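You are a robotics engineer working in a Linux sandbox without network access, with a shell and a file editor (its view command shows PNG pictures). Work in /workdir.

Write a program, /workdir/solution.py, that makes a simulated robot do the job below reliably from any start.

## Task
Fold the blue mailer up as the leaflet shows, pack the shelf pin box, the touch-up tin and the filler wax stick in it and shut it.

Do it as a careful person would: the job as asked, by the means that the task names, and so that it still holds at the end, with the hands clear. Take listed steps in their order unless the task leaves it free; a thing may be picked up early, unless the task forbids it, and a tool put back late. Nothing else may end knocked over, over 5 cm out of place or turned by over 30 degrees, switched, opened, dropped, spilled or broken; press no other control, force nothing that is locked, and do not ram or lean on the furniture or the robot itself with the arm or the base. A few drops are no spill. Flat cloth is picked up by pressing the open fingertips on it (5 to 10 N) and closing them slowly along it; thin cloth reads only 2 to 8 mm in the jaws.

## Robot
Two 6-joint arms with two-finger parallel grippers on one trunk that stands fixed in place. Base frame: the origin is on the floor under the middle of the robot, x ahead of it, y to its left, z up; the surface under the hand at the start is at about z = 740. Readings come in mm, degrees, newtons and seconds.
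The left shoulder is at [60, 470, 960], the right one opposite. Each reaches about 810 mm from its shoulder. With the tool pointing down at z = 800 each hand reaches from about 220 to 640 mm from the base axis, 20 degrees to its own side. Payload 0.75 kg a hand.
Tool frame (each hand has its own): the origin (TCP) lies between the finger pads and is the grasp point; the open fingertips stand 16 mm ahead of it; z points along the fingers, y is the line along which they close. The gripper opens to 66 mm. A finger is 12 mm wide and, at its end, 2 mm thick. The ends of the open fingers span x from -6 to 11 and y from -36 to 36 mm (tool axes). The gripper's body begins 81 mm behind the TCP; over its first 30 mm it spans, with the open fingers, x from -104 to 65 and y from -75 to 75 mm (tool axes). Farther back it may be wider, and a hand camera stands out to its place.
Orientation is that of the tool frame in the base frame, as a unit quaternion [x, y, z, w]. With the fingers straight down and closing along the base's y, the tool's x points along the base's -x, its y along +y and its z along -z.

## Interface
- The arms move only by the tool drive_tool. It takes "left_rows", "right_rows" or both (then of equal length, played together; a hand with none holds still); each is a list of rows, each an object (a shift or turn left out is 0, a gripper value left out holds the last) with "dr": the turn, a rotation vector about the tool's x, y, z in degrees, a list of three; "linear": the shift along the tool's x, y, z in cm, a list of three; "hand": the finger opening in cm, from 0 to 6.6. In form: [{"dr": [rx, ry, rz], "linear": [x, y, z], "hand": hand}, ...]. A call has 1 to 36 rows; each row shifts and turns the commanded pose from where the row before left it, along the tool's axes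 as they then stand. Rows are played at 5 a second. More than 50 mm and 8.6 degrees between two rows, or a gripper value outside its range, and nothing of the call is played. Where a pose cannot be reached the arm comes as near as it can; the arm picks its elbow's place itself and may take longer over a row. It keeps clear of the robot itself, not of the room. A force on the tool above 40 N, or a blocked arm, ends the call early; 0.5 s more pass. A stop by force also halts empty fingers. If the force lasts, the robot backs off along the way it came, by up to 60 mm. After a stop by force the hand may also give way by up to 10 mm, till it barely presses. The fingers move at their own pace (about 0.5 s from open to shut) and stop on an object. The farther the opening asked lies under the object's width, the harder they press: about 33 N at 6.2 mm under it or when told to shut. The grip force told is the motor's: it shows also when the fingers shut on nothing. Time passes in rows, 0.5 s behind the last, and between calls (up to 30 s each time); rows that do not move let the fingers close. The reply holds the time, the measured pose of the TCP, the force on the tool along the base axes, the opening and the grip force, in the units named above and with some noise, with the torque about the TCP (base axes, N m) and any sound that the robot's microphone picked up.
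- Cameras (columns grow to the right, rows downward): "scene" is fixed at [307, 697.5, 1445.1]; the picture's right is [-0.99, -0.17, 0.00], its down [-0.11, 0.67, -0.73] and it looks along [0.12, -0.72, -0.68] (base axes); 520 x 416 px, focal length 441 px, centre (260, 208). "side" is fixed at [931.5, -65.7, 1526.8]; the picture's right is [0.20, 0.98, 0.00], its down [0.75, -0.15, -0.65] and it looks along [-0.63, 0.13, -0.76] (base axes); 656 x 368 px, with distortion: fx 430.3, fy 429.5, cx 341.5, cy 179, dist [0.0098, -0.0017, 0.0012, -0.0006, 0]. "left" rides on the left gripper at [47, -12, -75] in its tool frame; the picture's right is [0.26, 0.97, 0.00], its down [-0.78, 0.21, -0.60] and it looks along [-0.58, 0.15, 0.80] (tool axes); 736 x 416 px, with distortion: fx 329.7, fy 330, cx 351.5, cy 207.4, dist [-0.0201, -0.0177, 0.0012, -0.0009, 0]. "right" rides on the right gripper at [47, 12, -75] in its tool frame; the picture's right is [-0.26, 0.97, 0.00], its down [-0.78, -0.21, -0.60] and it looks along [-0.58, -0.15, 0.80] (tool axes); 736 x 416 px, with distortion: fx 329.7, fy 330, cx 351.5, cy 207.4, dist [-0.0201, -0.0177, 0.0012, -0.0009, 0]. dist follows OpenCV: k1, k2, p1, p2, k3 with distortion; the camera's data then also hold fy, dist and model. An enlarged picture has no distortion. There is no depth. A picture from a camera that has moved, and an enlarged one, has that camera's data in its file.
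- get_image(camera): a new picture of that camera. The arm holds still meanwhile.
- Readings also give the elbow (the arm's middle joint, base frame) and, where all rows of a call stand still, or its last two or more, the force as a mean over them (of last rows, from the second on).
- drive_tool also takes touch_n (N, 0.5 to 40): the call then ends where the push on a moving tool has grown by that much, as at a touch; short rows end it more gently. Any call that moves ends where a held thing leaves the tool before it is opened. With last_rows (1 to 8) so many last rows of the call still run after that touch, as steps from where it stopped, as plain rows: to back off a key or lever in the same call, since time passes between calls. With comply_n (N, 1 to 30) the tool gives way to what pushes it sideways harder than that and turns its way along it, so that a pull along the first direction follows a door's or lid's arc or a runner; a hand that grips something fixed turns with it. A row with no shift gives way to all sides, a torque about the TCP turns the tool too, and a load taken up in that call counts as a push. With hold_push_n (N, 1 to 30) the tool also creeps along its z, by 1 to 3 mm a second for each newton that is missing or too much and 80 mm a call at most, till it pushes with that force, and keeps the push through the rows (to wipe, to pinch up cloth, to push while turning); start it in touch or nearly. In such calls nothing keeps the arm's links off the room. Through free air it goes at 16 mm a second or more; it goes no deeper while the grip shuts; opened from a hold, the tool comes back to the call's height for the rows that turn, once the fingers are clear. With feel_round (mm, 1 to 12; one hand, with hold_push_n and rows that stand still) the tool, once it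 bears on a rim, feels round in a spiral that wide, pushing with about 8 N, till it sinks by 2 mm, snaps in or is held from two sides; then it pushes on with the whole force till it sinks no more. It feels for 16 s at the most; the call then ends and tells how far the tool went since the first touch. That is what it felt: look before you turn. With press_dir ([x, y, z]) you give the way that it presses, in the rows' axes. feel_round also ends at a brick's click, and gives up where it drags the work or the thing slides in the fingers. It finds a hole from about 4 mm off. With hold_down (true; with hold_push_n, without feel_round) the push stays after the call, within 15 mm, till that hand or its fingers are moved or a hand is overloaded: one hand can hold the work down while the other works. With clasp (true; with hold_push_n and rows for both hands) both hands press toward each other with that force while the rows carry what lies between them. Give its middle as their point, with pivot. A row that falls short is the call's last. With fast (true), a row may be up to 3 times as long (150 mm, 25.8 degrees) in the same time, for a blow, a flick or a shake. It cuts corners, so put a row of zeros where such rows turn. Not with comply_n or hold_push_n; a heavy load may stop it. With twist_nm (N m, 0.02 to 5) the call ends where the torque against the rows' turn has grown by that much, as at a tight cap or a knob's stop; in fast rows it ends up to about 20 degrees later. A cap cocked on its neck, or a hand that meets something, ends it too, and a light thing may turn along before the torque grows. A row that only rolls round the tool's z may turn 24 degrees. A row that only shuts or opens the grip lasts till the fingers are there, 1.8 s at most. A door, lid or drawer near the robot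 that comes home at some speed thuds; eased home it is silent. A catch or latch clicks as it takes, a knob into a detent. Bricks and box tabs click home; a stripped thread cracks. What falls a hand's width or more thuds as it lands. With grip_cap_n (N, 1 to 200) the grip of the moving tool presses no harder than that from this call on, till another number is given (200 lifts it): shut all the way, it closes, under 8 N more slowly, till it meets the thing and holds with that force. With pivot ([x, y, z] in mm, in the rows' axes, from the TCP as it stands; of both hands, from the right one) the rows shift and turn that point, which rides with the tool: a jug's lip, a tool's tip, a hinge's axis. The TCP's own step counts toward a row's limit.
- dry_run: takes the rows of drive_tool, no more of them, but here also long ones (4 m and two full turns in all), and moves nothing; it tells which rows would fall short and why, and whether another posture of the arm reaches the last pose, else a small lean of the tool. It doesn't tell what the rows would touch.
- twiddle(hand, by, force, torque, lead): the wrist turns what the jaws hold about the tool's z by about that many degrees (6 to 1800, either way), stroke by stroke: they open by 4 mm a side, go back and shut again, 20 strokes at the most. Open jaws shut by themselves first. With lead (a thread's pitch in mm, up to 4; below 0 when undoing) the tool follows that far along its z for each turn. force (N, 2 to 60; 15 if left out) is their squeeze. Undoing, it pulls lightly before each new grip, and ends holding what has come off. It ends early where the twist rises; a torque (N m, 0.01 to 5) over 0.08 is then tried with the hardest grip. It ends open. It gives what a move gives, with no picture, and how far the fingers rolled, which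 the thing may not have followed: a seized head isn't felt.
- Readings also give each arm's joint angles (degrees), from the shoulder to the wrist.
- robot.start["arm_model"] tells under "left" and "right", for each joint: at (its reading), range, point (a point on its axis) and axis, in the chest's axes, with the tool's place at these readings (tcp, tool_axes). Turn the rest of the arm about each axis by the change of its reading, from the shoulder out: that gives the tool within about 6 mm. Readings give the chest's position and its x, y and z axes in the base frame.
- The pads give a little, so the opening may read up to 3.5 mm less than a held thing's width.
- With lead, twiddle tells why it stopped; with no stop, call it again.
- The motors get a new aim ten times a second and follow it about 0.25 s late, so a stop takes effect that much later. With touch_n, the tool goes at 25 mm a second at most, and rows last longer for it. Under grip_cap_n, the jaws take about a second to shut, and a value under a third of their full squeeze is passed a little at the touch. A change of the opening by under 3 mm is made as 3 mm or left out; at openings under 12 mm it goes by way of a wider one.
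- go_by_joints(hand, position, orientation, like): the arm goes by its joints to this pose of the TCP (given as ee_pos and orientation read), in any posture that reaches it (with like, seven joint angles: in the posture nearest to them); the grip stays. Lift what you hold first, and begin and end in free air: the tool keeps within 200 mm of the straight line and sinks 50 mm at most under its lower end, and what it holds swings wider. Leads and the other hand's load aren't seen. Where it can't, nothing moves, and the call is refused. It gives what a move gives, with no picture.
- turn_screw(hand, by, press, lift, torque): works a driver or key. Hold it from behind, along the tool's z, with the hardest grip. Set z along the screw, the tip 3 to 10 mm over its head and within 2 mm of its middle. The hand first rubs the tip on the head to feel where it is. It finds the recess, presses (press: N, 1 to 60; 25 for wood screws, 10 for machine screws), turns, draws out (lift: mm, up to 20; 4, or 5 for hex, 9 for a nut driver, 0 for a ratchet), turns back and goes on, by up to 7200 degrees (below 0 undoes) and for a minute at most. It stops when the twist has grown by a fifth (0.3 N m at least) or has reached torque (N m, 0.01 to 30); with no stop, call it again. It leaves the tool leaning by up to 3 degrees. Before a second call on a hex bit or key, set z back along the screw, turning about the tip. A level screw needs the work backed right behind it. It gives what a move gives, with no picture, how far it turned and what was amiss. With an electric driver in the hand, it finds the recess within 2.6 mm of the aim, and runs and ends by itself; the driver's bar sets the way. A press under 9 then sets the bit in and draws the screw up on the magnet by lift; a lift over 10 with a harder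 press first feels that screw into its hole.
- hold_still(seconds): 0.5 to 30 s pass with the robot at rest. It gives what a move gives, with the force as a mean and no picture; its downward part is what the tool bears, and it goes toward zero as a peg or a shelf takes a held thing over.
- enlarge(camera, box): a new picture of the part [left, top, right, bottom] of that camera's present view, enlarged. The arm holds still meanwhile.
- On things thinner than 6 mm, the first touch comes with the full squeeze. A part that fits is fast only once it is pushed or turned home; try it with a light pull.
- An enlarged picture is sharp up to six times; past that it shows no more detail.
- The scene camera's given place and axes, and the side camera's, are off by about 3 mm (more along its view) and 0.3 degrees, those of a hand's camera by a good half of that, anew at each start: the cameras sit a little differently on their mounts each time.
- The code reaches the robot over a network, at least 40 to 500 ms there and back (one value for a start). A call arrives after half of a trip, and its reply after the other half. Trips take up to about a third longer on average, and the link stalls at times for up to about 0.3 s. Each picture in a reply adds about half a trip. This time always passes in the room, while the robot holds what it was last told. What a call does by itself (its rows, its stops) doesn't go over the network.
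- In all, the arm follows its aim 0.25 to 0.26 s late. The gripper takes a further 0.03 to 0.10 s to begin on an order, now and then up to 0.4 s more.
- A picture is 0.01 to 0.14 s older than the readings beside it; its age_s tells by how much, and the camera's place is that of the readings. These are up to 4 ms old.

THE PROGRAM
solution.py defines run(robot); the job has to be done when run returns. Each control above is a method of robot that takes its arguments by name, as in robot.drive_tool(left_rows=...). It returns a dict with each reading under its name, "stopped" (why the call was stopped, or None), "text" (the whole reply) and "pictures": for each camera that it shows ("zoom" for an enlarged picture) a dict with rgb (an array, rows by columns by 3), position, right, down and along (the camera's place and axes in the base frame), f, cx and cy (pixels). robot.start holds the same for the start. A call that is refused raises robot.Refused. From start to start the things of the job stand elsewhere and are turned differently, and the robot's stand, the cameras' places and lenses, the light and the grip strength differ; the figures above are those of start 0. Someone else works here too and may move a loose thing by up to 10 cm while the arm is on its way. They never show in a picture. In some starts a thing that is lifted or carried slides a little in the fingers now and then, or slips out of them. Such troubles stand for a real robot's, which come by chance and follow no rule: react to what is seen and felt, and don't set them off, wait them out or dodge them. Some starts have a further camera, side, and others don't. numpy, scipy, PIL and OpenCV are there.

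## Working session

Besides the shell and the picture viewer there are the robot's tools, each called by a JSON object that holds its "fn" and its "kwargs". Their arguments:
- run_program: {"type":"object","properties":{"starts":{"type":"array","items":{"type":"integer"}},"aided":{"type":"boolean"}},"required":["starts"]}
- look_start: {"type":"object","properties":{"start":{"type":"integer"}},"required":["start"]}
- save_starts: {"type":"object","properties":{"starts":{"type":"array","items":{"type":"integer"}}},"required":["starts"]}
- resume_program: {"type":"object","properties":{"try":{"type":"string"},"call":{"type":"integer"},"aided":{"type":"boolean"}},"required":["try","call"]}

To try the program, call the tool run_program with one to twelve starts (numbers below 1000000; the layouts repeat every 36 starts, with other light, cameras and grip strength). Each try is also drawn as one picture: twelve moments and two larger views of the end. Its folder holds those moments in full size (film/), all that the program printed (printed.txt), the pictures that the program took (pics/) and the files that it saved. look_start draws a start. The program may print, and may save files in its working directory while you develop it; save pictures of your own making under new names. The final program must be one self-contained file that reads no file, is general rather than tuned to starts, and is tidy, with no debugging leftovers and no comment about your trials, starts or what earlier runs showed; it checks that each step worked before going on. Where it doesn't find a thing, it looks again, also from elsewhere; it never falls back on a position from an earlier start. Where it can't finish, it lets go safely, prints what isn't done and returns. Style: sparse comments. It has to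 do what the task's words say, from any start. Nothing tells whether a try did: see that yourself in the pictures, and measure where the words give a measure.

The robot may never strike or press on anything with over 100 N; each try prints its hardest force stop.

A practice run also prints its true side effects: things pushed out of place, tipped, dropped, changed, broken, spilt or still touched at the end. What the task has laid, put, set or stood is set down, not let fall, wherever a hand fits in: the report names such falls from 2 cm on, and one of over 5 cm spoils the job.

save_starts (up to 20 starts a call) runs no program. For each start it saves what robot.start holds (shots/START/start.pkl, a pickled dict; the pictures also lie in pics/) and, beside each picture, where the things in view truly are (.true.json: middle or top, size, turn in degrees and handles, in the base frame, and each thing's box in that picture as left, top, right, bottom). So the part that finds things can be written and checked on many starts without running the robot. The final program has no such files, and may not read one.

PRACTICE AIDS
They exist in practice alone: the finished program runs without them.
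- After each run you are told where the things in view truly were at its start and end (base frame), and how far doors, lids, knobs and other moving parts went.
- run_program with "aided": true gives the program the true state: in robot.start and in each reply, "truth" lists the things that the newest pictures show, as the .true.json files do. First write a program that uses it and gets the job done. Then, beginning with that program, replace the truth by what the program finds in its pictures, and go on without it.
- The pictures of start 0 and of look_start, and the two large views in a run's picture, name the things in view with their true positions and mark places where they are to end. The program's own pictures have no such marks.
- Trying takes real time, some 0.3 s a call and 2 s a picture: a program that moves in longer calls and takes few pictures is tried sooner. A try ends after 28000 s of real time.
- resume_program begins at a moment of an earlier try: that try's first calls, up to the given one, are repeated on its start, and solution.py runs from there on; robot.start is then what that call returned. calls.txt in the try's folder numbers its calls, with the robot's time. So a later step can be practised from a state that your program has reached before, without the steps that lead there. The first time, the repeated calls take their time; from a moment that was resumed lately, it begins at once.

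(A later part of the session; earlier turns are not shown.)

```bash
cd /workdir; sed -n 520,982p dev/job.py
```

```text
                    break
                P[1, 3] += 25 * s
            else:
                continue
            self.swing(hand, P)
            hand.learn_play()
            view = self.view(hand.name, self.at(0, 0, 0))
            information = locate_camera(view, self.box, (8, 0.05))
            if information is not None:
                sightings.append((view, information))
                trust = calibrate(hand, sightings)
        self.park(hand)
        if len(sightings) < 3:
            raise Stuck('the %s camera does not see the blank' % hand.name)
        self.robot.log(hand.name, np.round(trust * 10).astype(int))

    # ------------------------------------------------------------ finding and moving the things

    def peer(self, hand, target, height=270):
        """A view of a point from the hand's camera."""
        for tilt in (-22, -8, 8, 24, 40):
            R = lean(hand.bearing(target), tilt)
            sight = R @ [-0.55, 0.14 * hand.sign, 0.82]
            P = tip_at(R, target + sight * height / sight[2], (47, -12 * hand.sign, -75))
            if P[0, 3] > 230 and hand.reaches(P):
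                self.swing(hand, P, OPEN)
                return self.view(hand.name, target)

    def sight(self, thing, view, place, half, least=0.5):
        """Where the view shows the thing, if it does."""
        if view is None:
            return None
        score, found = spot(view, thing, place, half)
        if score > 0.35 and half >= 100:
            score, found = spot(view, thing, found, 50)
        self.seen(view, thing, score, found)
        return found if score > least else None

    def guesses(self, thing):
        yield thing.place
        s, hand = SIGN[thing.side], self.hands[thing.side]
        for x, y in ((480, 310), (330, 380), (500, 130), (330, 130), (450, -150), (400, -380)):
            eyes, target = hand if y > 0 else self.other(hand), vec(x, s * y, TABLE)
            self.park(self.other(eyes))
            yield self.sight(thing, self.peer(eyes, target, 330), target, 210, 0.45)
            for name in self.fixed:
                yield self.sight(thing, self.view(name, target + cuboid(-210, 210, -210, 210, 0, 20)), target, 210, 0.45)

    def find(self, thing):
        """Finds a thing on the table, and gives the hand that can take it."""
        for guess in self.guesses(thing):
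            if guess is not None:
                hand = self.left if guess[1] > -60 * SIGN[thing.side] else self.right
                self.park(self.other(hand))
                thing.place = self.sight(thing, self.peer(hand, guess[:3]), guess, 120)
                if thing.place is not None:
                    return hand
        raise Stuck('the %s is not found' % thing.name)

    def clear(self, P, gap, thing=None, margin=3):
        """Whether the gripper keeps off the table, the bench, the box and the other things."""
        F = BLANK.frames(self.box, self.angles)
        points = [apply(M, X) for M, X in zip(F, BLANK.grid)]
        points += [t.corners() for t in self.things if t is not thing and t.place is not None]
        points = apply(inv(P), np.vstack(points))
        for k, X in enumerate(gripper_parts(gap)):
            sides, Y = ConvexHull(X).equations, apply(P, X)
            if (points @ sides[:, :3].T + sides[:, 3]).max(1).min() < margin or Y[:, 2].min() < TABLE + (0 if k < 2 else 12):
                return False
            if Y[:, 0].min() < 182 and Y[:, 2].min() < 843:
                return False
        return True

    def grasps(self, hand, thing, pitches, rolls=(0,)):
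        """Ways to take a thing: its frame, and the tool's pose in that frame."""
        gap = min(OPEN, thing.width + 24)
        yaws = thing.place[3] + vec(0, 180)
        if thing.round:
            yaws = hand.bearing(thing.place) + vec(0, 30, -30, 60, -60, 90, -90)
        for pitch, roll in sorted(product(pitches, rolls), key=lambda p: abs(p[0]) + 3 * abs(p[1])):
            grasp = tip_at(rot([1, 0, 0], roll) @ lean(0, pitch), [0.1 * pitch, 0, 7 + 0.03 * pitch])
            for yaw in yaws:
                M = placed([*thing.place[:3], yaw])
                if hand.reaches(raised(M @ grasp, 90), M @ grasp) and self.clear(M @ grasp, gap, thing):
                    yield M, grasp

    def passable(self, hand, poses):
        return hand.reaches(*[blend(A, B, t) for A, B in zip(poses, poses[1:]) for t in (0, 0.25, 0.5, 0.75, 1)])

    def way_in(self, hand, thing):
        """The tool's way from the thing to its place in the box."""
        u, v, yaw = thing.berth
        for turn in (0,) if thing.round else (0, 180):
            for M, grasp in self.grasps(hand, thing, thing.pitches):
                end, side = [self.origin() @ placed([u, v, 3, yaw + turn]) @ grasp for v in (v, 200 * hand.sign)]
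                start = M @ grasp
                low = [raised(start, 30), raised(side, 27), raised(side, 78)]
                near = hand.sign * apply(inv(self.origin()), M[:3, 3])[1] < 200
                way = [start, *([raised(start, 180), raised(end, 180)] if near else low), raised(end, 78), end]
                if self.passable(hand, way):
                    return way

    def way_aside(self, hand, thing):
        """The tool's way from the thing to a free place on the hand's side."""
        others = [t.place for t in self.things if t is not thing and t.place is not None]
        spots = [vec(x, y * hand.sign, TABLE) for x, y in ((430, 420), (340, 420), (430, 490), (340, 490), (510, 420))]
        spots = [p for p in spots if all(norm(p - other[:3]) > 100 for other in others)]
        for M, grasp in self.grasps(hand, thing, (0, 8, 16, 24, 32, 40, 48), (0, 7, -7, 14, -14)):
            for p, turn in product(spots, (0, 30, -30, 60, -60, 90, -90)):
                start, end = M @ grasp, placed([*p, place_of(M)[3] + turn]) @ grasp
                height = 30 if self.angle('front') < 10 or hand.sign * M[1, 3] > 200 else 180
                way = [start, raised(start, height), raised(end, height), end]
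                if self.passable(hand, way) and self.clear(end, OPEN, thing):
                    return way

    def take(self, hand, thing, plan):
        """Grips the thing where a last look shows it, and gives the planned way."""
        gap = min(OPEN, thing.width + 24)
        for _ in range(3):
            way, before = plan(hand, thing), thing.place
            if way is None:
                raise Stuck('the %s is out of reach' % thing.name)
            hover = raised(way[0], 75) @ frame(np.eye(3), [15, 0, 0])
            self.swing(hand, raised(hover, 70) if hand.reaches(raised(hover, 70)) else hover, OPEN)
            self.move(hand, hover if hand.reaches(hover) else raised(way[0], 75))
            thing.place = self.sight(thing, self.view(hand.name, before[:3]), before, 50)
            if thing.place is None:
                thing.place = before
                raise Stuck('the %s has been moved' % thing.name)
            way = plan(hand, thing)
            if way and strides(hand.pose(), raised(way[0], 75), 45, 25) == 1:
                break
        else:
            raise Stuck('the %s does not lie still' % thing.name)
        self.move(hand, raised(way[0], 28), raised(way[0], 12), grip=gap, speed=16)
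        self.move(hand, raised(way[0], 5), way[0], speed=5)
        self.robot.log('down', hand.pose()[:3, 3] - way[0][:3, 3], hand.force)
        if hand.pose()[2, 3] > way[0][2, 3] + 5:
            raise Stuck('the fingers have landed on something')
        self.move(hand, *[way[0]] * 7, grip=0, grip_cap_n=9)
        self.robot.log('grip', hand.gap)
        if not self.holds(hand, thing):
            raise Stuck('the %s is not in the fingers' % thing.name)
        return way

    def holds(self, hand, thing):
        return -4.5 < hand.gap - thing.width < 3

    def carry(self, hand, thing, plan):
        way = self.take(hand, thing, plan)
        held, end = inv(way[0]) @ placed(thing.place), way[-1]
        try:
            self.move(hand, raised(way[0], 8), *way[1:-1], speed=25, carrying=True)
            if not self.holds(hand, thing):
                raise Stuck('the %s has slipped out' % thing.name)
            view, expected = self.view(hand.name, end[:3, 3]), place_of(hand.pose() @ held)
            view.hidden[:] = 0
            seen = self.sight(thing, view, expected, 50, 0.45)
            if seen is not None:
                along = unit(end[:3, 1] * [1, 1, 0]) @ rot(UP, 90)
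                slide = np.clip((seen - expected)[:3] @ along, -20, 20) * along
                self.robot.log('slide', slide)
                end = shifted(end, np.r_[-slide, NONE])
            self.move(hand, raised(end, (way[-2] - end)[2, 3]), raised(end, 20), speed=10, carrying=True)
            self.move(hand, raised(end, -1), speed=4, carrying=True)
        except Stuck:
            self.put_back(hand, thing, way)
            raise
        self.robot.log('set', hand.pose()[:3, 3] - end[:3, 3], hand.force, hand.gap)
        thing.place = place_of(way[-1] @ held)
        self.open_over(hand, thing, end)

    def open_over(self, hand, thing, P):
        self.move(hand, *[P] * 3, grip=thing.width + 5, grip_cap_n=200)
        self.move(hand, raised(P, 25), raised(P, 100), speed=15)

    def put_back(self, hand, thing, way):
        self.call('hold_still', seconds=1)
        if self.holds(hand, thing):
            P = hand.pose()
            height = max(P[2, 3], way[-2][2, 3])
            self.move(hand, raised(P, height - P[2, 3]), raised(way[0], height - way[0][2, 3]), raised(way[0], 12))
            self.move(hand, way[0], speed=4)
            self.open_over(hand, thing, way[0])

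    def let_go(self):
        """Gets both hands clear from wherever a step has left them."""
        for hand in sorted(self.hands.values(), key=lambda hand: norm(hand.push)):
            if self.parked(hand):
                continue
            P, gap = hand.pose(hand.aim), min(OPEN, hand.gap + 12)
            back = P @ frame(np.eye(3), [0, 0, -85])
            for way in ([back, raised(back, 60)], [back], [raised(P, 120)], [raised(P, 50)]):
                try:
                    self.move(hand, P, P, *way, grip=gap, speed=14, grip_cap_n=200)
                    break
                except Stuck:
                    P = hand.pose(hand.aim)
            self.reset(hand)
            self.park(hand)

    # ------------------------------------------------------------ making room

    def slide_path(self, turning=True):
        goal = self.box + 1.08 * (HOME - self.box) * (1, 1, 1, turning)
        via = vec(min(self.box[0], 340) if abs(self.box[3]) > 5 else goal[0], *goal[1:])
        return [*np.linspace(self.box, via, 7), goal]

    def in_the_way(self, thing):
        """Whether the thing lies where the blank will slide or the hands will work."""
        u, v, _ = apply(inv(placed(HOME)), thing.corners()).T
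        for u0, u1, v0, v1 in ((-140, 65, -345, 345), (65, 240, -165, 275), (240, 300, -100, 100)):
            if u.max() > u0 and u.min() < u1 and v.max() > v0 and v.min() < v1:
                return True
        flat = np.vstack(BLANK.grid)
        swept = np.vstack([apply(placed(p), flat) for p in self.slide_path()])
        x, y, _ = abs(apply(inv(placed(thing.place)), swept)).T
        return bool(np.any((x < thing.length / 2 + 22) & (y < thing.width / 2 + 22)))

    def make_room(self):
        for thing in self.things:
            if thing.place is None or self.in_the_way(thing):
                self.carry(self.find(thing), thing, self.way_aside)
                self.find(thing)
                self.release()

    def fingertip_path(self, hand, path, spots):
        for (u, v), tilt, turn in product(spots, (8, 16, 24, 32, 40), (0, -35, -70)):
            points = [apply(placed(p), [u, v * hand.sign, 3]) for p in path]
            poses = [tip_at(lean(hand.bearing(p) + turn * hand.sign, tilt), p, (8, 0, 16)) for p in points]
            if min(p[0] for p in points) > 265 and hand.reaches(raised(poses[0], 60), *poses):
                if self.clear(raised(poses[0], 12), 4, margin=9):
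                    return poses

    def slide(self):
        """Slides the flat blank under the fingertips to where both hands reach all of it."""
        paths = {hand: self.fingertip_path(hand, self.slide_path(), ((-5, 130), (85, 112), (165, 100), (0, 190)))
                 for hand in self.hands.values()}
        if not all(paths.values()):
            hand = self.left if self.box[1] > 0 else self.right
            paths = {hand: self.fingertip_path(hand, self.slide_path(False), ((45, 0), (45, 60), (100, 60)))}
            if not paths[hand]:
                raise Stuck('the blank is out of reach')
        for hand, poses in paths.items():
            self.swing(hand, raised(poses[0], 60), 4)
            self.move(hand, raised(poses[0], 10))
            self.move(hand, poses[0], poses[0], push=[NONE, -9 * UP], speed=4)
        tracks = {hand: [] for hand in paths}
        for hand, poses in paths.items():
            q = hand.aim
            for k, (A, B) in enumerate(zip(poses, poses[1:])):
                m = max(strides(p[k], p[k + 1], 9, 3) for p in paths.values())
                way = (B - A)[:3, 3] / max(norm((B - A)[:3, 3]), 1)
                for t in np.arange(1, m + 1) / m:
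                    q = hand.joints(blend(A, B, t), q)
                    tracks[hand].append((q, 3.5 * way - 9 * UP, 4))
            tracks[hand].append((q, -9 * UP, 4))
        self.play(tracks)
        self.box = HOME.copy() if len(paths) > 1 else vec(*HOME[:3], self.box[3])
        self.release()

    def carry_tray(self, hand):
        self.swing(hand, self.astride(hand, 110), 30)
        self.move(hand, self.astride(hand, 38), speed=15)
        self.move(hand, *[self.astride(hand, 38)] * 4, grip=0, grip_cap_n=200)
        self.box = HOME.copy()
        self.move(hand, *[self.astride(hand, 38)] * 2, speed=8)
        self.move(hand, *[self.astride(hand, w) for w in (38, 38, 38, 110)], grip=26)

    def release(self):
        """Lifts the hands that press on the box and parks both."""
        for hand in self.hands.values():
            if norm(hand.push):
                self.ease(hand, 110)
        for hand in self.hands.values():
            self.park(hand)

    def centre(self):
        """Brings the box back to where both hands reach all of it."""
        for _ in range(4):
            x, y, _, yaw = self.box - HOME
            if -6 < x < 10 and abs(y) < 9 and abs(yaw) < 3.5:
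                return
            sides = [self.angle(name + ' outer') for name in HANDS]
            locked = [hand for hand in self.hands.values() if self.locked(hand)]
            if locked:
                self.carry_tray(locked[0])
            elif max(sides) < 10:
                self.make_room()
                self.slide()
            else:
                return
            self.release()
            self.look()

    # ------------------------------------------------------------ the steps; each tells whether it is done

    def again(self, name):
        """How often this has been tried before."""
        self.tried[name] += 1
        return self.tried[name] - 1

    def prepare(self):
        for thing in self.things:
            self.find(thing)
        self.make_room()
        self.release()
        self.look()
        return True

    def front_wall(self):
        if self.angle('front') > 88 - 4 * self.tried['front']:
            return True
        self.centre()
        if self.angle('front') < 8:
            self.expect({'front': 15})
            self.crack_front()
        else:
            self.expect({'front': 92, 'left front ear': -20, 'right front ear': -20})
            self.hold_floor(self.right, 62, -50, lean(90, 35))
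            self.push_front(min(156 + 5 * self.again('front'), 163))

    def back_wall(self):
        if self.angle('back') > 88 - 4 * self.tried['back']:
            return True
        self.centre()
        if self.angle('back') < 20 and self.angle('left wing') < 9:
            self.expect({'left wing': 20, 'back': 0, 'lid': 0})
            return self.crack_wing()
        self.hold_floor(self.right, -22, -10, lean(180, 0))
        if self.angle('back') < 28:
            self.expect({'back': 44, 'lid': 1, 'left wing': 20})
            self.lift_lid()
            self.park(self.left)
            self.look()
        if self.angle('back') > 24:
            self.expect({'back': 92, 'lid': -52, 'left wing': 15, 'left back ear': -20, 'right back ear': -20})
            self.fold_back(min(156 + 5 * self.again('back'), 163))

    def ears(self, hand):
        names = {end: '%s %s ear' % (hand.name, wall) for end, wall in ((-1, 'front'), (1, 'back'))}
        ends = [end for end, name in names.items() if self.angle(name) < 80 - 3 * self.tried[name]]
        if not ends:
            return True
        self.centre()
        self.expect({'front': self.angle('front') - 6, 'back': self.angle('back') - 6, **{names[end]: 90 for end in ends}})
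        self.hold_floor(self.other(hand), -15, -40 * hand.sign, lean(180, 0), grip=36)
        for end in ends:
            self.fold_ear(hand, end, min(150 + 6 * self.again(names[end]), 162))

    def locked(self, hand):
        return all(abs(self.angle('%s %s' % (hand.name, part)) - 90) < 9 for part in ('outer', 'top', 'inner'))

    def side_wall(self, hand):
        outer, top, inner = ('%s %s' % (hand.name, part) for part in ('outer', 'top', 'inner'))
        if self.locked(hand):
            return True
        self.centre()
        holder = self.other(hand)
        self.hold_box(holder)
        leaning = [(end, wall) for end, wall in ((-1, 'front'), (1, 'back'))
                   if self.angle(wall) < 85 - 2 * self.tried['right ' + wall] and not self.locked(holder)]
        if leaning:
            for end, wall in leaning:
                self.again('right ' + wall)
                self.expect({wall: 86, '%s %s ear' % (hand.name, wall): 90})
                self.right_wall(hand, end)
            return
        if self.angle(top) + self.angle(inner) + 2 * self.angle(outer) < 7:
            self.expect({outer: 0, top: 10, inner: 0})
            self.crack_side(hand)
            self.park(hand)
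            self.look()
        if self.angle(top) + self.angle(inner) + 2 * self.angle(outer) >= 7:
            self.expect({outer: 90, top: 90, inner: 90, 'front': 89, 'back': 89})
            self.roll_side(hand)
            self.ease(holder, 110)
            self.park(holder)
            self.press_rim(hand)

    def tuck(self):
        if self.angle('tuck') > 50:
            return True
        self.centre()
        self.expect({'tuck': 59, 'lid': self.angle('lid')})
        self.hold_middle(self.left)
        self.bend_tuck(self.right, 108 + 6 * self.again('tuck'))

    def wing(self, hand):
        name = hand.name + ' wing'
        if self.angle(name) > 86:
            return True
        self.centre()
        self.hold_middle(self.other(hand))
        if self.angle(name) < 35:
            self.expect({name: 56, 'lid': self.angle('lid')})
            self.bend_wing(hand)
            self.park(hand)
            self.look()
        if self.angle(name) >= 35:
            self.expect({name: 90, 'lid': self.angle('lid')})
            self.squeeze_wing(hand, min(149 + 6 * self.again(name), 165))

    def inside(self, thing):
        u, v, _ = apply(inv(self.origin()), thing.place[:3])
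        return abs(u) < 50 and abs(v) < 82

    def pack(self, thing):
        if thing.place is not None and self.inside(thing):
            hand, middle = self.hands[thing.side], vec(*self.at(0, thing.berth[1], 3), 0)
            thing.place = self.sight(thing, self.peer(hand, middle[:3]), middle, 70, 0.35)
            if thing.place is not None and self.inside(thing):
                return True
        self.centre()
        hand = self.find(thing)
        if hand.name == thing.side and self.way_in(hand, thing):
            self.carry(hand, thing, self.way_in)
        else:
            self.carry(hand, thing, self.way_aside)

    def shut(self):
        if self.angle('lid') > 84:
            return True
        self.centre()
        self.expect({'lid': 90, 'tuck': 90, 'left wing': 90, 'right wing': 90})
        self.hold_rim(self.right)
        self.close_lid(self.left)

    def plan(self):
        sides = list(self.hands.values())
        return ([('finding the mailer', self.locate), ('making room', self.prepare),
                 ('folding up the front wall', self.front_wall), ('folding up the back wall', self.back_wall)]
                + [('folding in the %s ears' % hand.name, self.ears, hand) for hand in sides]
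                + [('locking the %s side wall' % hand.name, self.side_wall, hand) for hand in sides]
                + [('bending the tuck', self.tuck)]
                + [('bending the %s wing' % hand.name, self.wing, hand) for hand in sides[::-1]]
                + [('packing the ' + thing.name, self.pack, thing) for thing in self.things]
                + [('shutting the lid', self.shut)])

    def finish(self, step, *arguments):
        """Repeats a step, with a look after each try, till it finds its work done."""
        for _ in range(self.limit):
            self.checkpoint()
            try:
                if step(*arguments):
                    return True
                self.release()
            except Stuck as why:
                self.robot.log('STUCK', why)
                self.let_go()
            if self.done:
                self.look()
        return False

    def run(self):
        plan = self.plan()
        while self.done < len(plan):
            self.robot.log('==', plan[self.done][0])
            if not self.finish(*plan[self.done][1:]):
                print('Not done:', ', '.join(name for name, *_ in plan[self.done:]))
                break
            self.done += 1
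        self.release()
```

```bash
cd /workdir; cat dev/rig.py; cat dev/dv.py; cat dev/r.sh
```

```text
import re
from itertools import product
from core import *

TABLE = 740.
OPEN = 66.
BENCH = cuboid(-250, 172, -620, 620, 770, 833)


class Stuck(Exception):
    pass


def lean(azimuth, tilt, roll=0):
    """The tool tilted from straight down towards an azimuth; at roll 0 the jaws close level."""
    return rot([0, 0, 1], azimuth) @ rot([0, 1, 0], -tilt) @ np.diag([-1., 1, -1]) @ rot([0, 0, 1], roll)


def tip_at(R, point, tip=(2, 0, 16)):
    return frame(R, np.asarray(point, float) - R @ np.asarray(tip, float))


def blend(A, B, t):
    return frame(A[:3, :3] @ spin(t * rotvec(A[:3, :3].T @ B[:3, :3])), (1 - t) * A[:3, 3] + t * B[:3, 3])


def strides(A, B, mm, degrees):
    D = inv(A) @ B
    return max(1, int(np.ceil(max(norm(D[:3, 3]) / mm, np.degrees(norm(rotvec(D[:3, :3]))) / degrees))))


class Hand:
    """One arm: its calibration, and the command that makes its soft joints go where they should."""

    STIFFNESS = vec(2.7, 4, 3.9, 1, 2.5, 0.5)
    spot = vec(0, 0, 16)
    PRIOR = np.r_[np.full(6, 2.5), 7, 5, 4, np.full(3, 0.003), np.full(3, 2), np.full(3, 0.003)]

    def __init__(self, name, start):
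        self.name, self.sign = name, SIGN[name]
        self.arm = Arm(start['arm_model'][name], np.array(start['chest position'], float))
        self.errors = np.zeros(18)
        self.play = np.array([vec(0.17, 1.15, 0.53, 0.3, 0.3, 0.3), vec(0, 0.17, 0.09, 0.3, 0.3, 0)])
        self.samples = []
        self.read(start)
        self.forget()

    def read(self, reply):
        self.reading = frame(Rotation.from_quat(reply[self.name + '_orientation']).as_matrix(),
                             reply[self.name + '_ee_pos'])
        self.q = self.arm.solve(self.reading, np.array(reply[self.name + '_joint angles'])[self.arm.used])[0]
        self.gap = reply[self.name + '_finger_gap']
        self.force = np.array(reply[self.name + '_wrist_force'], float)

    def forget(self):
        self.aim, self.drift, self.push = self.q.copy(), np.zeros(6), np.zeros(3)
        self.command, self.grip = self.reading.copy(), self.gap + 0.01

    def base(self, errors):
        foot = frame(np.eye(3), self.arm.point[0])
        return shifted(foot, errors[6:12]) @ inv(foot)

    def pose(self, q=None, errors=None):
        errors = self.errors if errors is None else errors
        return self.base(errors) @ self.arm.chain((self.q if q is None else q) + errors[:6])[0]

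    def camera(self, q, given, errors=None):
        errors = self.errors if errors is None else errors
        return self.pose(q, errors) @ shifted(inv(self.arm.chain(q)[0]) @ given, errors[12:])

    def joints(self, P, near=None):
        q, miss = self.arm.solve(inv(self.base(self.errors)) @ P, None if near is None else near + self.errors[:6])
        q = q - self.errors[:6]
        if miss > 0.5 or q[4] < 6 or np.any(q < self.arm.range[:, 0] + 2) or np.any(q > self.arm.range[:, 1] - 2):
            return None
        return q

    def bearing(self, point):
        x, y = point[:2] - self.arm.point[0, :2]
        return np.degrees(np.arctan2(y, x))

    def reaches(self, *poses):
        q = None
        for P in poses:
            q = self.joints(P, q)
            if q is None:
                return False
        return True

    def parts(self, q=None, gap=None):
        q = self.q if q is None else q
        M, axes, p = self.arm.chain(q + self.errors[:6])
        parts = [apply(M, X) for X in gripper_parts(self.gap if gap is None else gap)]
        for a, b, across in ((p[5], p[4], axes[4]), (p[4], p[2], axes[2]), (p[2], p[1], axes[1]),
                             (p[1], p[1] - [0, 0, 120], axes[1])):
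            along = unit(b - a)
            link = frame(np.c_[across, np.cross(along, across), along], a)
            parts.append(apply(link, cuboid(-38, 38, -38, 38, 0, norm(b - a) + 25)))
        return [apply(self.base(self.errors), X) for X in parts]

    def lead(self, q, push):
        """Takes q as the new aim and gives the command, which leads it by friction, sag and push."""
        self.drift = np.clip(self.drift + (q - self.aim) / 0.12, -1, 1)
        self.aim, self.push = q, push
        M, axes, points = self.arm.chain(q)
        torque = np.cross(axes, apply(M, self.spot) - points) @ push / 1000
        drag, load = self.resistance(q)
        return self.arm.chain(q + self.play[0] * drag + self.play[1] * load + torque / self.STIFFNESS)[0]

    def resistance(self, q):
        load = -self.arm.weight_torque(q)
        return self.drift * np.r_[1, 0.25 + 0.1 * abs(load[1]), 1, 1, 1, 1], load

    def learn_play(self):
        lag = self.arm.solve(self.command, self.q)[0] - self.q
        self.samples.append((abs(self.drift) == 1, *self.resistance(self.q), lag))
        moved, drag, load, lag = map(np.array, zip(*self.samples))
        for j in range(6):
            A, b = np.c_[drag[:, j], load[:, j]][moved[:, j]], lag[moved[:, j], j]
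            self.play[:, j] += np.linalg.solve(A.T @ A + np.diag([2, 10]), A.T @ (b - A @ self.play[:, j]))


class Rig:
    """Both arms and the cameras."""

    def __init__(self, robot):
        self.robot = robot
        self.hands = {name: Hand(name, robot.start) for name in HANDS}
        self.left, self.right = self.hands.values()
        self.cameras = {name: View(picture) for name, picture in robot.start['pictures'].items()}
        self.fixed = [name for name in self.cameras if name not in HANDS]
        self.mounts = {name: inv(hand.reading) @ self.cameras[name].pose for name, hand in self.hands.items()}
        self.white, self.heard = {}, ''

    def other(self, hand):
        return self.right if hand is self.left else self.left

    def call(self, name, **arguments):
        reply = getattr(self.robot, name)(**arguments)
        if 'left_ee_pos' in reply:
            for hand in self.hands.values():
                hand.read(reply)
        self.heard += ''.join(line for line in reply['text'].lower().splitlines() if 'click' in line)
        return reply

    def play(self, tracks, carrying=False, **options):
        """tracks: for each hand a list of (joint angles, push, grip), all of one length."""
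        rows, step = {hand: [] for hand in tracks}, []
        for number, steps in enumerate(zip(*tracks.values())):
            ends = {hand: (hand.command, hand.lead(q, push)) for hand, (q, push, _) in zip(tracks, steps)}
            n = max(strides(*pair, 48, 8.2) for pair in ends.values())
            step += [number] * n
            for (hand, (A, B)), (_, _, grip) in zip(ends.items(), steps):
                for k in range(n):
                    D = inv(blend(A, B, k / n)) @ blend(A, B, (k + 1) / n)
                    row = {'linear': (D[:3, 3] / 10).tolist(), 'dr': np.degrees(rotvec(D[:3, :3])).tolist()}
                    if grip != hand.grip:
                        row['hand'] = float(np.clip(grip, 0, OPEN)) / 10
                    rows[hand].append(row)
                    hand.grip = grip
                hand.command = B
        for k in range(0, len(step), 36):
            reply = self.call('drive_tool', **{h.name + '_rows': r[k:k + 36] for h, r in rows.items()}, **options)
            why = reply['stopped'] or next((key for key in reply if 'out of reach' in key), None)
            if why:
                for hand in tracks:
                    hand.forget()
                row = re.search(r'row (\d+).*left the tool', why)
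                if carrying or not row:
                    raise Stuck(why)
                rest = step[min(k + int(row[1]), len(step) - 1)]
                return self.play({hand: steps[rest:] for hand, steps in tracks.items()}, **options)
        return reply

    def track(self, hand, poses, grip=None, push=None, speed=20):
        """Straight lines through the poses; grip and push may be given for each of them."""
        n = len(poses)
        grips = np.broadcast_to(hand.grip if grip is None else grip, n)
        pushes = np.broadcast_to(np.zeros(3) if push is None else push, (n, 3))
        q, A, g0, f0, steps = hand.aim, hand.pose(hand.aim), hand.grip, hand.push, []
        for B, g1, f1 in zip(poses, grips, pushes):
            m = max(strides(A, B, speed, min(7, speed / 3)), int(norm(f1 - f0) / 6))
            for t in np.arange(1, m + 1) / m:
                q = hand.joints(blend(A, B, t), q)
                if q is None:
                    raise Stuck('the %s hand does not reach' % hand.name)
                steps.append((q, f0 + t * (f1 - f0), g0 + t * (g1 - g0) if np.ndim(grip) else g1))
            A, g0, f0 = B, g1, f1
        return steps

    def move(self, hand, *poses, grip=None, push=None, speed=20, **options):
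        return self.play({hand: self.track(hand, poses, grip, push, speed)}, **options)

    def swing(self, hand, P, grip=None):
        """Through free air, joint by joint."""
        q = hand.joints(P)
        if q is None:
            raise Stuck('the %s hand does not reach' % hand.name)
        n = int(max(strides(hand.pose(hand.aim), P, 35, 7), abs(q - hand.aim).max() / 7)) + 1
        t = np.r_[np.arange(1, n) / n, 1 - 0.3 / n, 1]
        grip = hand.grip if grip is None else grip
        return self.play({hand: [(hand.aim + s * (q - hand.aim), np.zeros(3), grip) for s in t]})

    def set_grip(self, hand, grip, **options):
        return self.play({hand: [(hand.aim, hand.push, grip)]}, **options)

    def reset(self, hand):
        """Makes the commanded pose known again; the hand has to be in free air."""
        self.call('go_by_joints', hand=hand.name, position=hand.command[:3, 3].tolist(),
                  orientation=Rotation.from_matrix(hand.command[:3, :3]).as_quat().tolist())

    def mask(self, view, name, target):
        far = view.depth(target) + 60
        parts = [X for hand in self.hands.values() for k, X in enumerate(hand.parts())
                 if view.depth(X).min() < far and (hand.name != name or k < 2)]
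        if name in self.fixed and view.pose[0, 3] < 172:
            parts.append(BENCH)
        view.hide(parts, 3)
        view.name = name
        return view

    def view(self, name, points):
        """A camera's view of a point, or its enlarged view of several."""
        camera, hand = self.cameras[name], self.hands.get(name)
        if np.ndim(points) == 1:
            picture = self.call('get_image', camera=name)['pictures'][name]
        else:
            if hand:
                camera.pose = hand.pose() @ self.mounts[name]
            p = camera.project(points)
            low, high = np.clip(p.min(0), 0, camera.size), np.clip(p.max(0), 0, camera.size)
            if np.any(high - low < 20):
                return None
            picture = self.call('enlarge', camera=name, box=[int(v) for v in (*low, *high)])['pictures']['zoom']
        view = View(picture, self.white.get(name, 1))
        if hand:
            view.q, view.given = hand.q.copy(), view.pose
        view.pose = hand.camera(view.q, view.given) if hand else camera.pose.copy()
        return self.mask(view, name, np.mean(np.atleast_2d(points), 0))


# ---------------------------------------------------------------- finding and following the blank

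def top_view(view, image, centre, half, step, z):
    g = np.arange(-half, half + step / 2, step)
    X = np.stack(np.broadcast_arrays(centre[0] + g[:, None], centre[1] + g, z), -1)
    p = view.project(X)
    return view.sample(image, p), view.shows(p) & (view.depth(X) > 30)


def search_blank(views):
    """The flat blank's place and turn, roughly, and how well it matches (1 at best)."""
    step, half, reach, centre = 5, 650, 300, (400, 50)
    vote = weight = 0
    for view in views:
        hue, seen = top_view(view, view.hue, centre, half, step, TABLE + 3)
        vote, weight = vote + seen * np.clip((hue - 0.12) / 0.05, -1, 1), weight + seen
    vote = (vote / np.maximum(weight, 1)).astype(np.float32)
    best = (-np.inf, None)
    for yaw in range(-180, 180, 3):
        shape = np.zeros((2 * reach // step + 1,) * 2, np.uint8)
        for outline in BLANK.outline:
            p = (outline @ rot([0, 0, 1], yaw)[:2, :2].T + reach) / step
            cv2.fillPoly(shape, [np.round(p[:, ::-1] * 16).astype(np.int32)], 1, shift=4)
        template = 2. * shape - cv2.dilate(shape, np.ones((9, 9), np.uint8))
        score = cv2.matchTemplate(vote, template.astype(np.float32), cv2.TM_CCORR) / abs(template).sum()
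        i, j = np.unravel_index(score.argmax(), score.shape)
        if score[i, j] > best[0]:
            best = score[i, j], vec(centre[0] + i * step + reach - half, centre[1] + j * step + reach - half, TABLE, yaw)
    return best[1], best[0]


def table_colour(view, box):
    """The table's colour beside the flat blank, at a brightness of 1."""
    x, y = np.meshgrid(np.arange(210, 680, 10), np.arange(-500, 550, 10))
    X = np.stack([x, y, np.full(x.shape, TABLE)], -1)
    u, v, _ = np.moveaxis(apply(inv(placed(box)), X), -1, 0)
    p = view.project(X)
    p = p[view.shows(p) & (view.depth(X) > 30) & (abs(v) > np.interp(u, [60, 70, 230, 240], [235, 155, 155, 90]))]
    colour = np.array([np.median(view.sample(view.rgb[..., k], p)) if len(p) > 30 else 1 for k in range(3)])
    return np.clip(colour / colour.mean(), 0.8, 1.2)


class Fit:
    """Fits the box's pose, its hinge angles and the cameras' poses to the blue edges in some views."""

    def __init__(self, views, pose, angles, pose_sd, angle_sd, camera_sd, reaches):
        n = len(angles)
        sd = np.r_[pose_sd, pose_sd, 0, pose_sd / 3, angle_sd, np.tile(np.repeat(camera_sd, 3), len(views))]
        prior = np.diag(1 / np.maximum(sd, 1e-5) ** 2)
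        cameras, x = [view.pose for view in views], np.zeros(len(sd))
        for reach in reaches:
            F = BLANK.frames(pose + x[:4], angles + x[4:4 + n])
            axes = np.einsum('nij,nj->ni', F[:, :3, :3], BLANK.axis)
            pivots = np.einsum('nij,nj->ni', F[:, :3, :3], BLANK.pivot) + F[:, :3, 3]
            axes[0], pivots[0] = (0, 0, 1), F[0, :3, 3]
            J, d, found, panels, scale = [], [], [], [], []
            for k, view in enumerate(views):
                X, p, normal, panel = edge_points(view, F)
                px = float(np.clip(reach * view.f[0] / norm(F[0, :3, 3] - view.pose[:3, 3]), 2.5, 45))
                offset, ok = find_edges(view, p, normal, px)
                g = edge_gradient(view, X, p, normal)
                turns = np.einsum('nji,ni->nj', np.cross(axes, X[:, None] - pivots), g) * np.radians(1)
                turns *= BLANK.moved_by[panel]
                rows = np.zeros((len(X), len(sd)))
                rows[:, :3], rows[:, 3], rows[:, 5:4 + n] = g, turns[:, 0], turns[:, 1:]
                rows[:, 4 + n + 6 * k:10 + n + 6 * k] = -np.c_[g, np.cross(X - view.pose[:3, 3], g)]
                for store, part in zip((J, d, found, panels, scale), (rows, offset, ok, panel, np.full(len(X), px))):
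                    store.append(part)
            J, d, found, panels, scale = map(np.concatenate, (J, d, found, panels, scale))
            dx = np.zeros(len(sd))
            for share in (1, 0.6, 0.35, 0.35):
                w = found / (1 + ((d - J @ dx) / (share * scale)) ** 2) ** 2 / np.maximum(1, scale / 3) ** 2
                self.information = J.T @ (J * w[:, None])
                dx = np.linalg.solve(self.information + prior, J.T @ (w * d) - prior @ x)
            x += dx
            for view, camera, twist in zip(views, cameras, x[4 + n:].reshape(-1, 6)):
                view.pose = shifted(camera, twist)
        self.pose, self.angles = pose + x[:4], angles + x[4:4 + n]
        self.sd = np.sqrt(np.diag(inv(self.information + prior)))
        self.matched = np.bincount(panels[found & (abs(d - J @ dx) < 0.5 * scale)], minlength=n)
        self.expected = np.bincount(panels, minlength=n)
        self.share = self.matched.sum() / max(self.expected.sum(), 1)


class Match:
    """Scores a shape of the blank by the blue areas and blue edges that it explains in some views."""

    def __init__(self, views, centre):
        self.views, self.maps = views, []
        for view in views:
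            scale = view.f[0] / norm(centre - view.pose[:3, 3])
            vote = np.clip((view.hue - 0.11) / 0.06, -1, 1) * (view.hidden == 0) / scale ** 2
            size = np.hypot(*view.slope)
            n = -np.stack(view.slope, -1) / (size[..., None] + 1e-6)
            p = np.argwhere(size > 2.5)[:, ::-1]
            n = n[p[:, 1], p[:, 0]]
            inner, outer = view.sample(view.hue, p - 2.5 * n), np.minimum(*[view.sample(view.hue, p + s * n) for s in (1, 2)])
            edge = (inner > 0.1) & (outer < 0.75 * inner)
            edge &= size[p[:, 1], p[:, 0]] >= np.maximum(view.sample(size, p + n), view.sample(size, p - n))
            near = []
            for angle in np.arange(16) * np.pi / 8:
                x, y = p[edge & (n @ (np.cos(angle), np.sin(angle)) > 0.92)].T
                free = np.ones(size.shape, np.uint8)
                free[y, x] = 0
                near.append(np.exp(-0.5 * (cv2.distanceTransform(free, cv2.DIST_L2, 3) / (0.7 + 1.6 * scale)) ** 2))
            self.maps.append((vote.astype(np.float32), np.array(near)))

    def areas(self, F):
        total = 0
        for view, (vote, _) in zip(self.views, self.maps):
            shape = np.zeros(vote.shape, np.uint8)
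            for M, corners in zip(F, BLANK.corners):
                cv2.fillConvexPoly(shape, cv2.convexHull(np.int32(8 * view.project(apply(M, corners)))), 1, shift=3)
            total += vote[shape > 0].sum()
        return total

    def edges(self, F):
        total = 0
        for view, (_, near) in zip(self.views, self.maps):
            _, p, n, _ = edge_points(view, F)
            x, y = np.round(p).astype(int).T
            total += np.sum(near[np.round(np.arctan2(n[:, 1], n[:, 0]) * 8 / np.pi).astype(int) % 16, y, x] - 0.4)
        return total

    def score(self, pose, angles):
        F = BLANK.frames(pose, angles)
        if min(apply(M, corners)[:, 2].min() for M, corners in zip(F, BLANK.corners)) < TABLE - 8:
            return -np.inf
        return self.areas(F) / 60 + self.edges(F)

    def shift(self, pose, angles):
        """The pose at which the shape covers the most blue."""
        best = self.areas(BLANK.frames(pose, angles))
        for step in (40, 20, 10, 5, 3):
            for _ in range(5):
                tries = [pose + s * step * way for s in (1, -1) for way in np.diag([1, 1, 0, 0.3])[[0, 1, 3]]]
                areas = [self.areas(BLANK.frames(p, angles)) for p in tries]
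                if max(areas) <= best:
                    break
                best, pose = max(areas), tries[np.argmax(areas)]
        return pose

    def scan(self, pose, angles, expected):
        """The angles that fit best when those of the expected hinges are tried over their whole range."""
        def value(a):
            return self.score(pose, a) - sum(min(abs(a[i] - e) / 4, 6) for i, e in expected.items())

        each = np.eye(len(angles))
        ways = [(i, each[i]) for i in sorted(expected)]
        ways += [(i, each[i] - each[BLANK.parent[i]]) for i in expected
                 if BLANK.parent[i] in expected and BLANK.axis[i] @ BLANK.axis[BLANK.parent[i]] > 0]
        for _ in range(3):
            before = angles
            for i, way in ways:
                low = -90 if BLANK.names[i] == 'lid' else -50 if 'ear' in BLANK.names[i] else -12
                angles = max([angles] + [angles + (a - angles[i]) * way for a in range(low, 125, 4)], key=value)
            if len(ways) == 1 or abs(angles - before).max() < 5:
                break
        return angles


FLAT = np.zeros(len(BLANK.names))


def locate_camera(view, pose, camera_sd):
    fit = Fit([view], pose, FLAT, 0, FLAT, camera_sd, (25, 20, 14, 10, 7, 5, 3, 2, 2, 2))
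    return fit.information[-6:, -6:] if fit.matched.sum() > 70 and fit.share > 0.55 else None


def calibrate(hand, sightings):
    """Joint offsets and the places of the arm's foot and camera, from views of the flat blank."""
    def misses(errors):
        rows = []
        for view, _ in sightings:
            C = hand.camera(view.q, view.given, errors)
            rows.append(np.r_[C[:3, 3] - view.pose[:3, 3], rotvec(C[:3, :3] @ view.pose[:3, :3].T)])
        return np.array(rows)

    floor = np.diag(np.repeat([0.25, 0.001], 3) ** 2)
    weights = np.array([inv(inv(H + np.diag(np.repeat([1e-4, 1], 3))) + floor) for _, H in sightings])
    trust = np.ones(len(sightings))
    for _ in range(5):
        r = misses(hand.errors)
        J = np.stack([(misses(hand.errors + 0.01 * e) - r) / 0.01 for e in np.diag(hand.PRIOR)], -1)
        A = np.einsum('n,nia,nij->naj', trust, J, weights)
        step = np.linalg.solve(np.einsum('naj,njb->ab', A, J) + np.eye(18),
                               -np.einsum('naj,nj->a', A, r) - hand.errors / hand.PRIOR)
        hand.errors = hand.errors + step * hand.PRIOR
        r = r + J @ step
        trust = 1 / (1 + np.einsum('ni,nij,nj->n', r, weights, r) / 40)
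    return trust
import pickle, os, time
from PIL import Image
from rig import *
import fitcam
np.set_printoptions(precision=1,suppress=True,linewidth=200)
KEY=lambda n:{'front wall':'front','back wall':'back','tuck flap':'tuck'}.get(n,n.replace(' wall top',' top').replace(' wall','').replace('lid wing','wing'))
SH=[''.join(w[0] for w in n.split()) if ' ' in n else n for n in BLANK.names]
class Spy:
    def __init__(s,robot):
        s.r=robot; s.start=robot.start; s.Refused=robot.Refused; s.n=0; s.truth={}; s.fresh=set(); s.k=0; s.out=open('log.txt','a'); s.note(robot.start); s.t=0
    def note(s,r):
        if r.get('truth'):
            s.fresh=set()
            for t in r['truth']: k=KEY(t['name'].replace('blue mailer ','')); s.truth[k]=t; s.fresh.add(k)
    def log(s,*a): print(s.n,*a,file=s.out,flush=True)
    def __getattr__(s,f):
        def call(**kw):
            s.n+=1
            try: r=getattr(s.r,f)(**kw)
            except Exception as e: s.log('REFUSED',f,str(e)[:300]); raise
            s.note(r); s.t=r.get('t',s.t)
            ex={k:v for k,v in r.items() if not any(x in k for x in ('ee_pos','orientation','force','torque','finger_gap','joint','elbow','chest','pictures','truth','text','stopped','taken','times;')) and k!='t'}
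            if ex or r['stopped']: s.log('NOTE',f,r['stopped'],ex)
            return r
        return call
    def state(s):
        m=s.truth.get('blue mailer')
        if not m: return ''
        return f"T {m['centre'][0]:.0f},{m['centre'][1]:.0f},{m['yaw']+90:.0f} "+(f"tilt{m['tilt']} " if m['tilt'] else '')+' '.join(f"{h}={s.truth[n]['now']:.0f}{'' if n in s.fresh else '?'}" for h,n in zip(SH,BLANK.names) if n in s.fresh and abs(s.truth[n]['now'])>2 and abs(s.truth[n]['now']-90)>2)
    def save(s,name,obj):
        r=obj.robot; obj.robot=None
        if obj.done:
            for v in obj.cameras.values(): v.rgb=v.blue=v.hue=v.slope=v.hidden=None
        pickle.dump((obj.__dict__,s.n,s.truth),open(name+'.st','wb')); obj.robot=r
    def load(s,path,cls):
        d,s.n,s.truth=pickle.load(open(path,'rb')); o=cls.__new__(cls); o.__dict__.update(d); o.robot=s; return o
    def img(s,rgb,name):
        s.k+=1; Image.fromarray(np.asarray(rgb).astype(np.uint8)).save(f'p{s.k:03d}_{s.n}_{name}.png')
def angs(a): return ' '.join(f'{h}={x:.0f}' for h,x in zip(SH,a) if abs(x)>0.7)
def true_box(j):
    m=j.robot.truth['blue mailer']; return vec(m['centre'][0],m['centre'][1],740,m['yaw']+90)
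def snap(j,name='z',cams=None,r=130,c=(30,0,50)):
    for cam in cams or j.fixed:
        v=j.view(cam,j.at(*c)+cuboid(-r,r,-r,r,-r/2,r/2))
        if v: j.robot.img(v.rgb,name+'_'+cam)
def where(j,h,tip):
    return apply(inv(j.origin()),apply(h.pose(),tip))
FAKE=[]
def true_angles(j):
    return np.array([j.robot.truth[n]['now'] if n in j.robot.truth else 0. for n in BLANK.names])
import job
job.Job.snap=lambda j,*a,**k: None if FAKE else snap(j,*a,**k)
job.Job.limit=4
def _checkpoint(j):
    if not FAKE and getattr(j.robot,'last',None)!=j.robot.n: j.robot.last=j.robot.n; j.robot.save(f's{j.robot.n}',j)
job.Job.checkpoint=_checkpoint
def _looked(j,views,fit,expected):
    s=j.robot; s.k+=1; txt=''
    if 'blue mailer' in s.truth:
        tb=true_box(j); ta=true_angles(j); e=j.box-tb
        txt=f'err {e[[0,1,3]]} '+' '.join(f"!{h}:{t:.0f}" for h,n,a,t in zip(SH,BLANK.names,j.angles,ta) if n in s.fresh and abs(a-t)>3.5)
    s.log('LOOK',f'v{s.k}',j.box[[0,1,3]],f'{fit.share:.2f}',' '.join(f'{SH[i]}={j.angles[i]:.0f}' for i in sorted(expected)),txt)
    pickle.dump(dict(box=j.box,angles=j.angles,expected=expected,truth=dict(s.truth),fresh=set(s.fresh),views=[pack_view(v) for v in views]),open(f'v{s.k:03d}.pkl','wb'))
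job.Job.looked=_looked
def _seen(j,view,thing,score,place):
    if view is None or FAKE: return
    t=j.robot.truth.get(thing.name); s=j.robot; e=''
    if t and place is not None: e=f"err {place[:2]-t['centre'][:2]} {(place[3]-t['yaw']+90)%180-90 if thing.length!=thing.width else 0:.0f}"+('' if thing.name in s.fresh else '?')
    s.k+=1; s.log('see',f'i{s.k}',thing.name[:5],view.name,round(float(score),2),place if place is None else place[[0,1,3]].round(),e)
    pickle.dump(dict(thing=thing.name,truth=t,place=place,views=[pack_view(view)]),open(f'i{s.k:03d}.pkl','wb'))
job.Job.seen=_seen
def pack_view(v): return dict(name=v.name,pose=v.pose,f=v.f,centre=v.centre,dist=v.dist,rgb=v.rgb.astype(np.uint8),hidden=v.hidden)
def unpack_view(d):
    v=View(dict(right=[1,0,0],down=[0,1,0],along=[0,0,1],position=[0,0,0],f=1,cx=0,cy=0,rgb=d['rgb'][:8,:8]))
    v.__dict__.update(d); v.rgb=d['rgb'].astype(np.float32); v.size=vec(*v.rgb.shape[1::-1])
    red,green,blue=np.moveaxis(v.rgb,2,0); v.blue=blue-red; v.hue=v.blue/(red+green+blue+30); v.slope=np.gradient(v.blue)[::-1]
    return v
#!/bin/bash
d=$(ls -d /workdir/runs/$1* | tail -1); cat $d/log.txt | sed -E 's/ (lfe|lbe|rfe|rbe|lo|lt|li|ro|rt|ri|front|back)=(88|89|90|91)\??//g; s/ tilt0//; s/\.0([],])/\1/g' | cut -c1-230; tail -3 $d/printed.txt | cut -c1-300
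```

{"fn": "run_program", "kwargs": {"starts": [38], "aided": true}}

```text
start 38: the program ran to its end; ended at 507 s after 230 calls; force stops 0; side effects: none; picture: runs/059_start38/film.png
truly, at the start (base frame, mm): blue mailer middle [355.0, 51.0, 741.0], turned -98.0 degrees; shelf pin box middle [428.0, 408.0, 749.0], turned -58.0 degrees; blue mailer inside top [359.0, 51.0, 743.0], turned -98.0 degrees; touch-up tin middle [602.0, 251.0, 749.0], turned -122.0 degrees; filler wax stick middle [445.0, -258.0, 748.0], turned -22.0 degrees; blue mailer left wall top middle [376.0, 208.0, 741.0], turned to 0.0 degrees (shut 90.0, open 0.0); blue mailer left inner wall middle [381.0, 241.0, 741.0], turned to 0.0 degrees (shut 90.0, open 0.0); blue mailer left outer wall middle [372.0, 174.0, 741.0], turned to -0.0 degrees (shut 90.0, open 0.0); blue mailer left front ear middle [288.0, 176.0, 741.0], turned to -0.0 degrees (shut 90.0, open 0.0); blue mailer left back ear middle [453.0, 153.0, 741.0], turned to 0.0 degrees (shut 90.0, open 0.0); blue mailer right front ear middle [257.0, -50.0, 741.0], turned to -0.0 degrees (shut 90.0, open 0.0); blue mailer right outer wall middle [338.0, -71.0, 741.0], turned to -0.0 degrees (shut 90.0, open 0.0); blue mailer right wall top middle [333.0, -105.0, 741.0], turned to 0.0 degrees (shut 90.0, open 0.0); blue mailer right inner wall middle [328.0, -138.0, 741.0], turned to 0.0 degrees (shut 90.0, open 0.0); blue mailer front wall middle [271.0, 63.0, 741.0], turned to 0.0 degrees (shut 90.0, open 0.0); blue mailer right back ear middle [421.0, -73.0, 741.0], turned to 0.0 degrees (shut 90.0, open 0.0)
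truly, at the end (base frame, mm): blue mailer middle [367.0, 10.0, 742.0], turned -93.0 degrees; shelf pin box middle [428.0, 408.0, 749.0], turned -58.0 degrees; blue mailer inside top [371.0, 10.0, 743.0], turned -93.0 degrees; touch-up tin middle [336.0, 494.0, 749.0], turned -121.0 degrees; filler wax stick middle [515.0, -299.0, 748.0], turned -22.0 degrees; blue mailer left inner wall middle [376.0, 201.0, 742.0], turned to -0.0 degrees (shut 90.0, open 0.0); blue mailer right inner wall middle [358.0, -181.0, 742.0], turned to -0.0 degrees (shut 90.0, open 0.0); blue mailer left front ear middle [307.0, 123.0, 771.0], turned to -32.0 degrees (shut 90.0, open 0.0); blue mailer left wall top middle [374.0, 168.0, 742.0], turned to 0.2 degrees (shut 90.0, open 0.0); blue mailer right wall top middle [359.0, -148.0, 742.0], turned to 0.2 degrees (shut 90.0, open 0.0); blue mailer right front ear middle [296.0, -97.0, 771.0], turned to -32.0 degrees (shut 90.0, open 0.0); blue mailer left outer wall middle [373.0, 134.0, 742.0], turned to 0.0 degrees (shut 90.0, open 0.0); blue mailer right outer wall middle [361.0, -114.0, 742.0], turned to 0.0 degrees (shut 90.0, open 0.0); blue mailer right back ear middle [444.0, -108.0, 742.0], turned to 0.1 degrees (shut 90.0, open 0.0); blue mailer left back ear middle [455.0, 119.0, 742.0], turned to 0.0 degrees (shut 90.0, open 0.0); blue mailer front wall middle [314.0, 12.0, 772.0], turned to 92.5 degrees (shut 90.0, open 0.0)
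truly, parts that move: blue mailer left wall top turns from 90 (shut) to 0 (open) degrees: 0 at the start, 0 to 0.2 on the way, 0.2 at the end; blue mailer left inner wall turns from 90 (shut) to 0 (open) degrees: 0 at the start, 0 to 0 on the way, -0 at the end; blue mailer left outer wall turns from 90 (shut) to 0 (open) degrees: -0 at the start, -0 to -0 on the way, 0 at the end; blue mailer left front ear turns from 90 (shut) to 0 (open) degrees: -0 at the start, -59.1 to -0 on the way, -32 at the end; blue mailer left back ear turns from 90 (shut) to 0 (open) degrees: 0 at the start, 0 to 0 on the way, 0 at the end; blue mailer right front ear turns from 90 (shut) to 0 (open) degrees: -0 at the start, -59.1 to -0 on the way, -32 at the end; blue mailer right outer wall turns from 90 (shut) to 0 (open) degrees: -0 at the start, -0 to 0.1 on the way, 0 at the end; blue mailer right wall top turns from 90 (shut) to 0 (open) degrees: 0 at the start, 0 to 0.3 on the way, 0.2 at the end
Not done: folding up the back wall, folding in the left ears, folding in the right ears, locking the left side wall, locking the right side wall, bending the tuck, bending the right wing, bending the left wing, packing the shelf pin box, packing the touch-up tin, packing the filler wax stick, shutting the lid
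```

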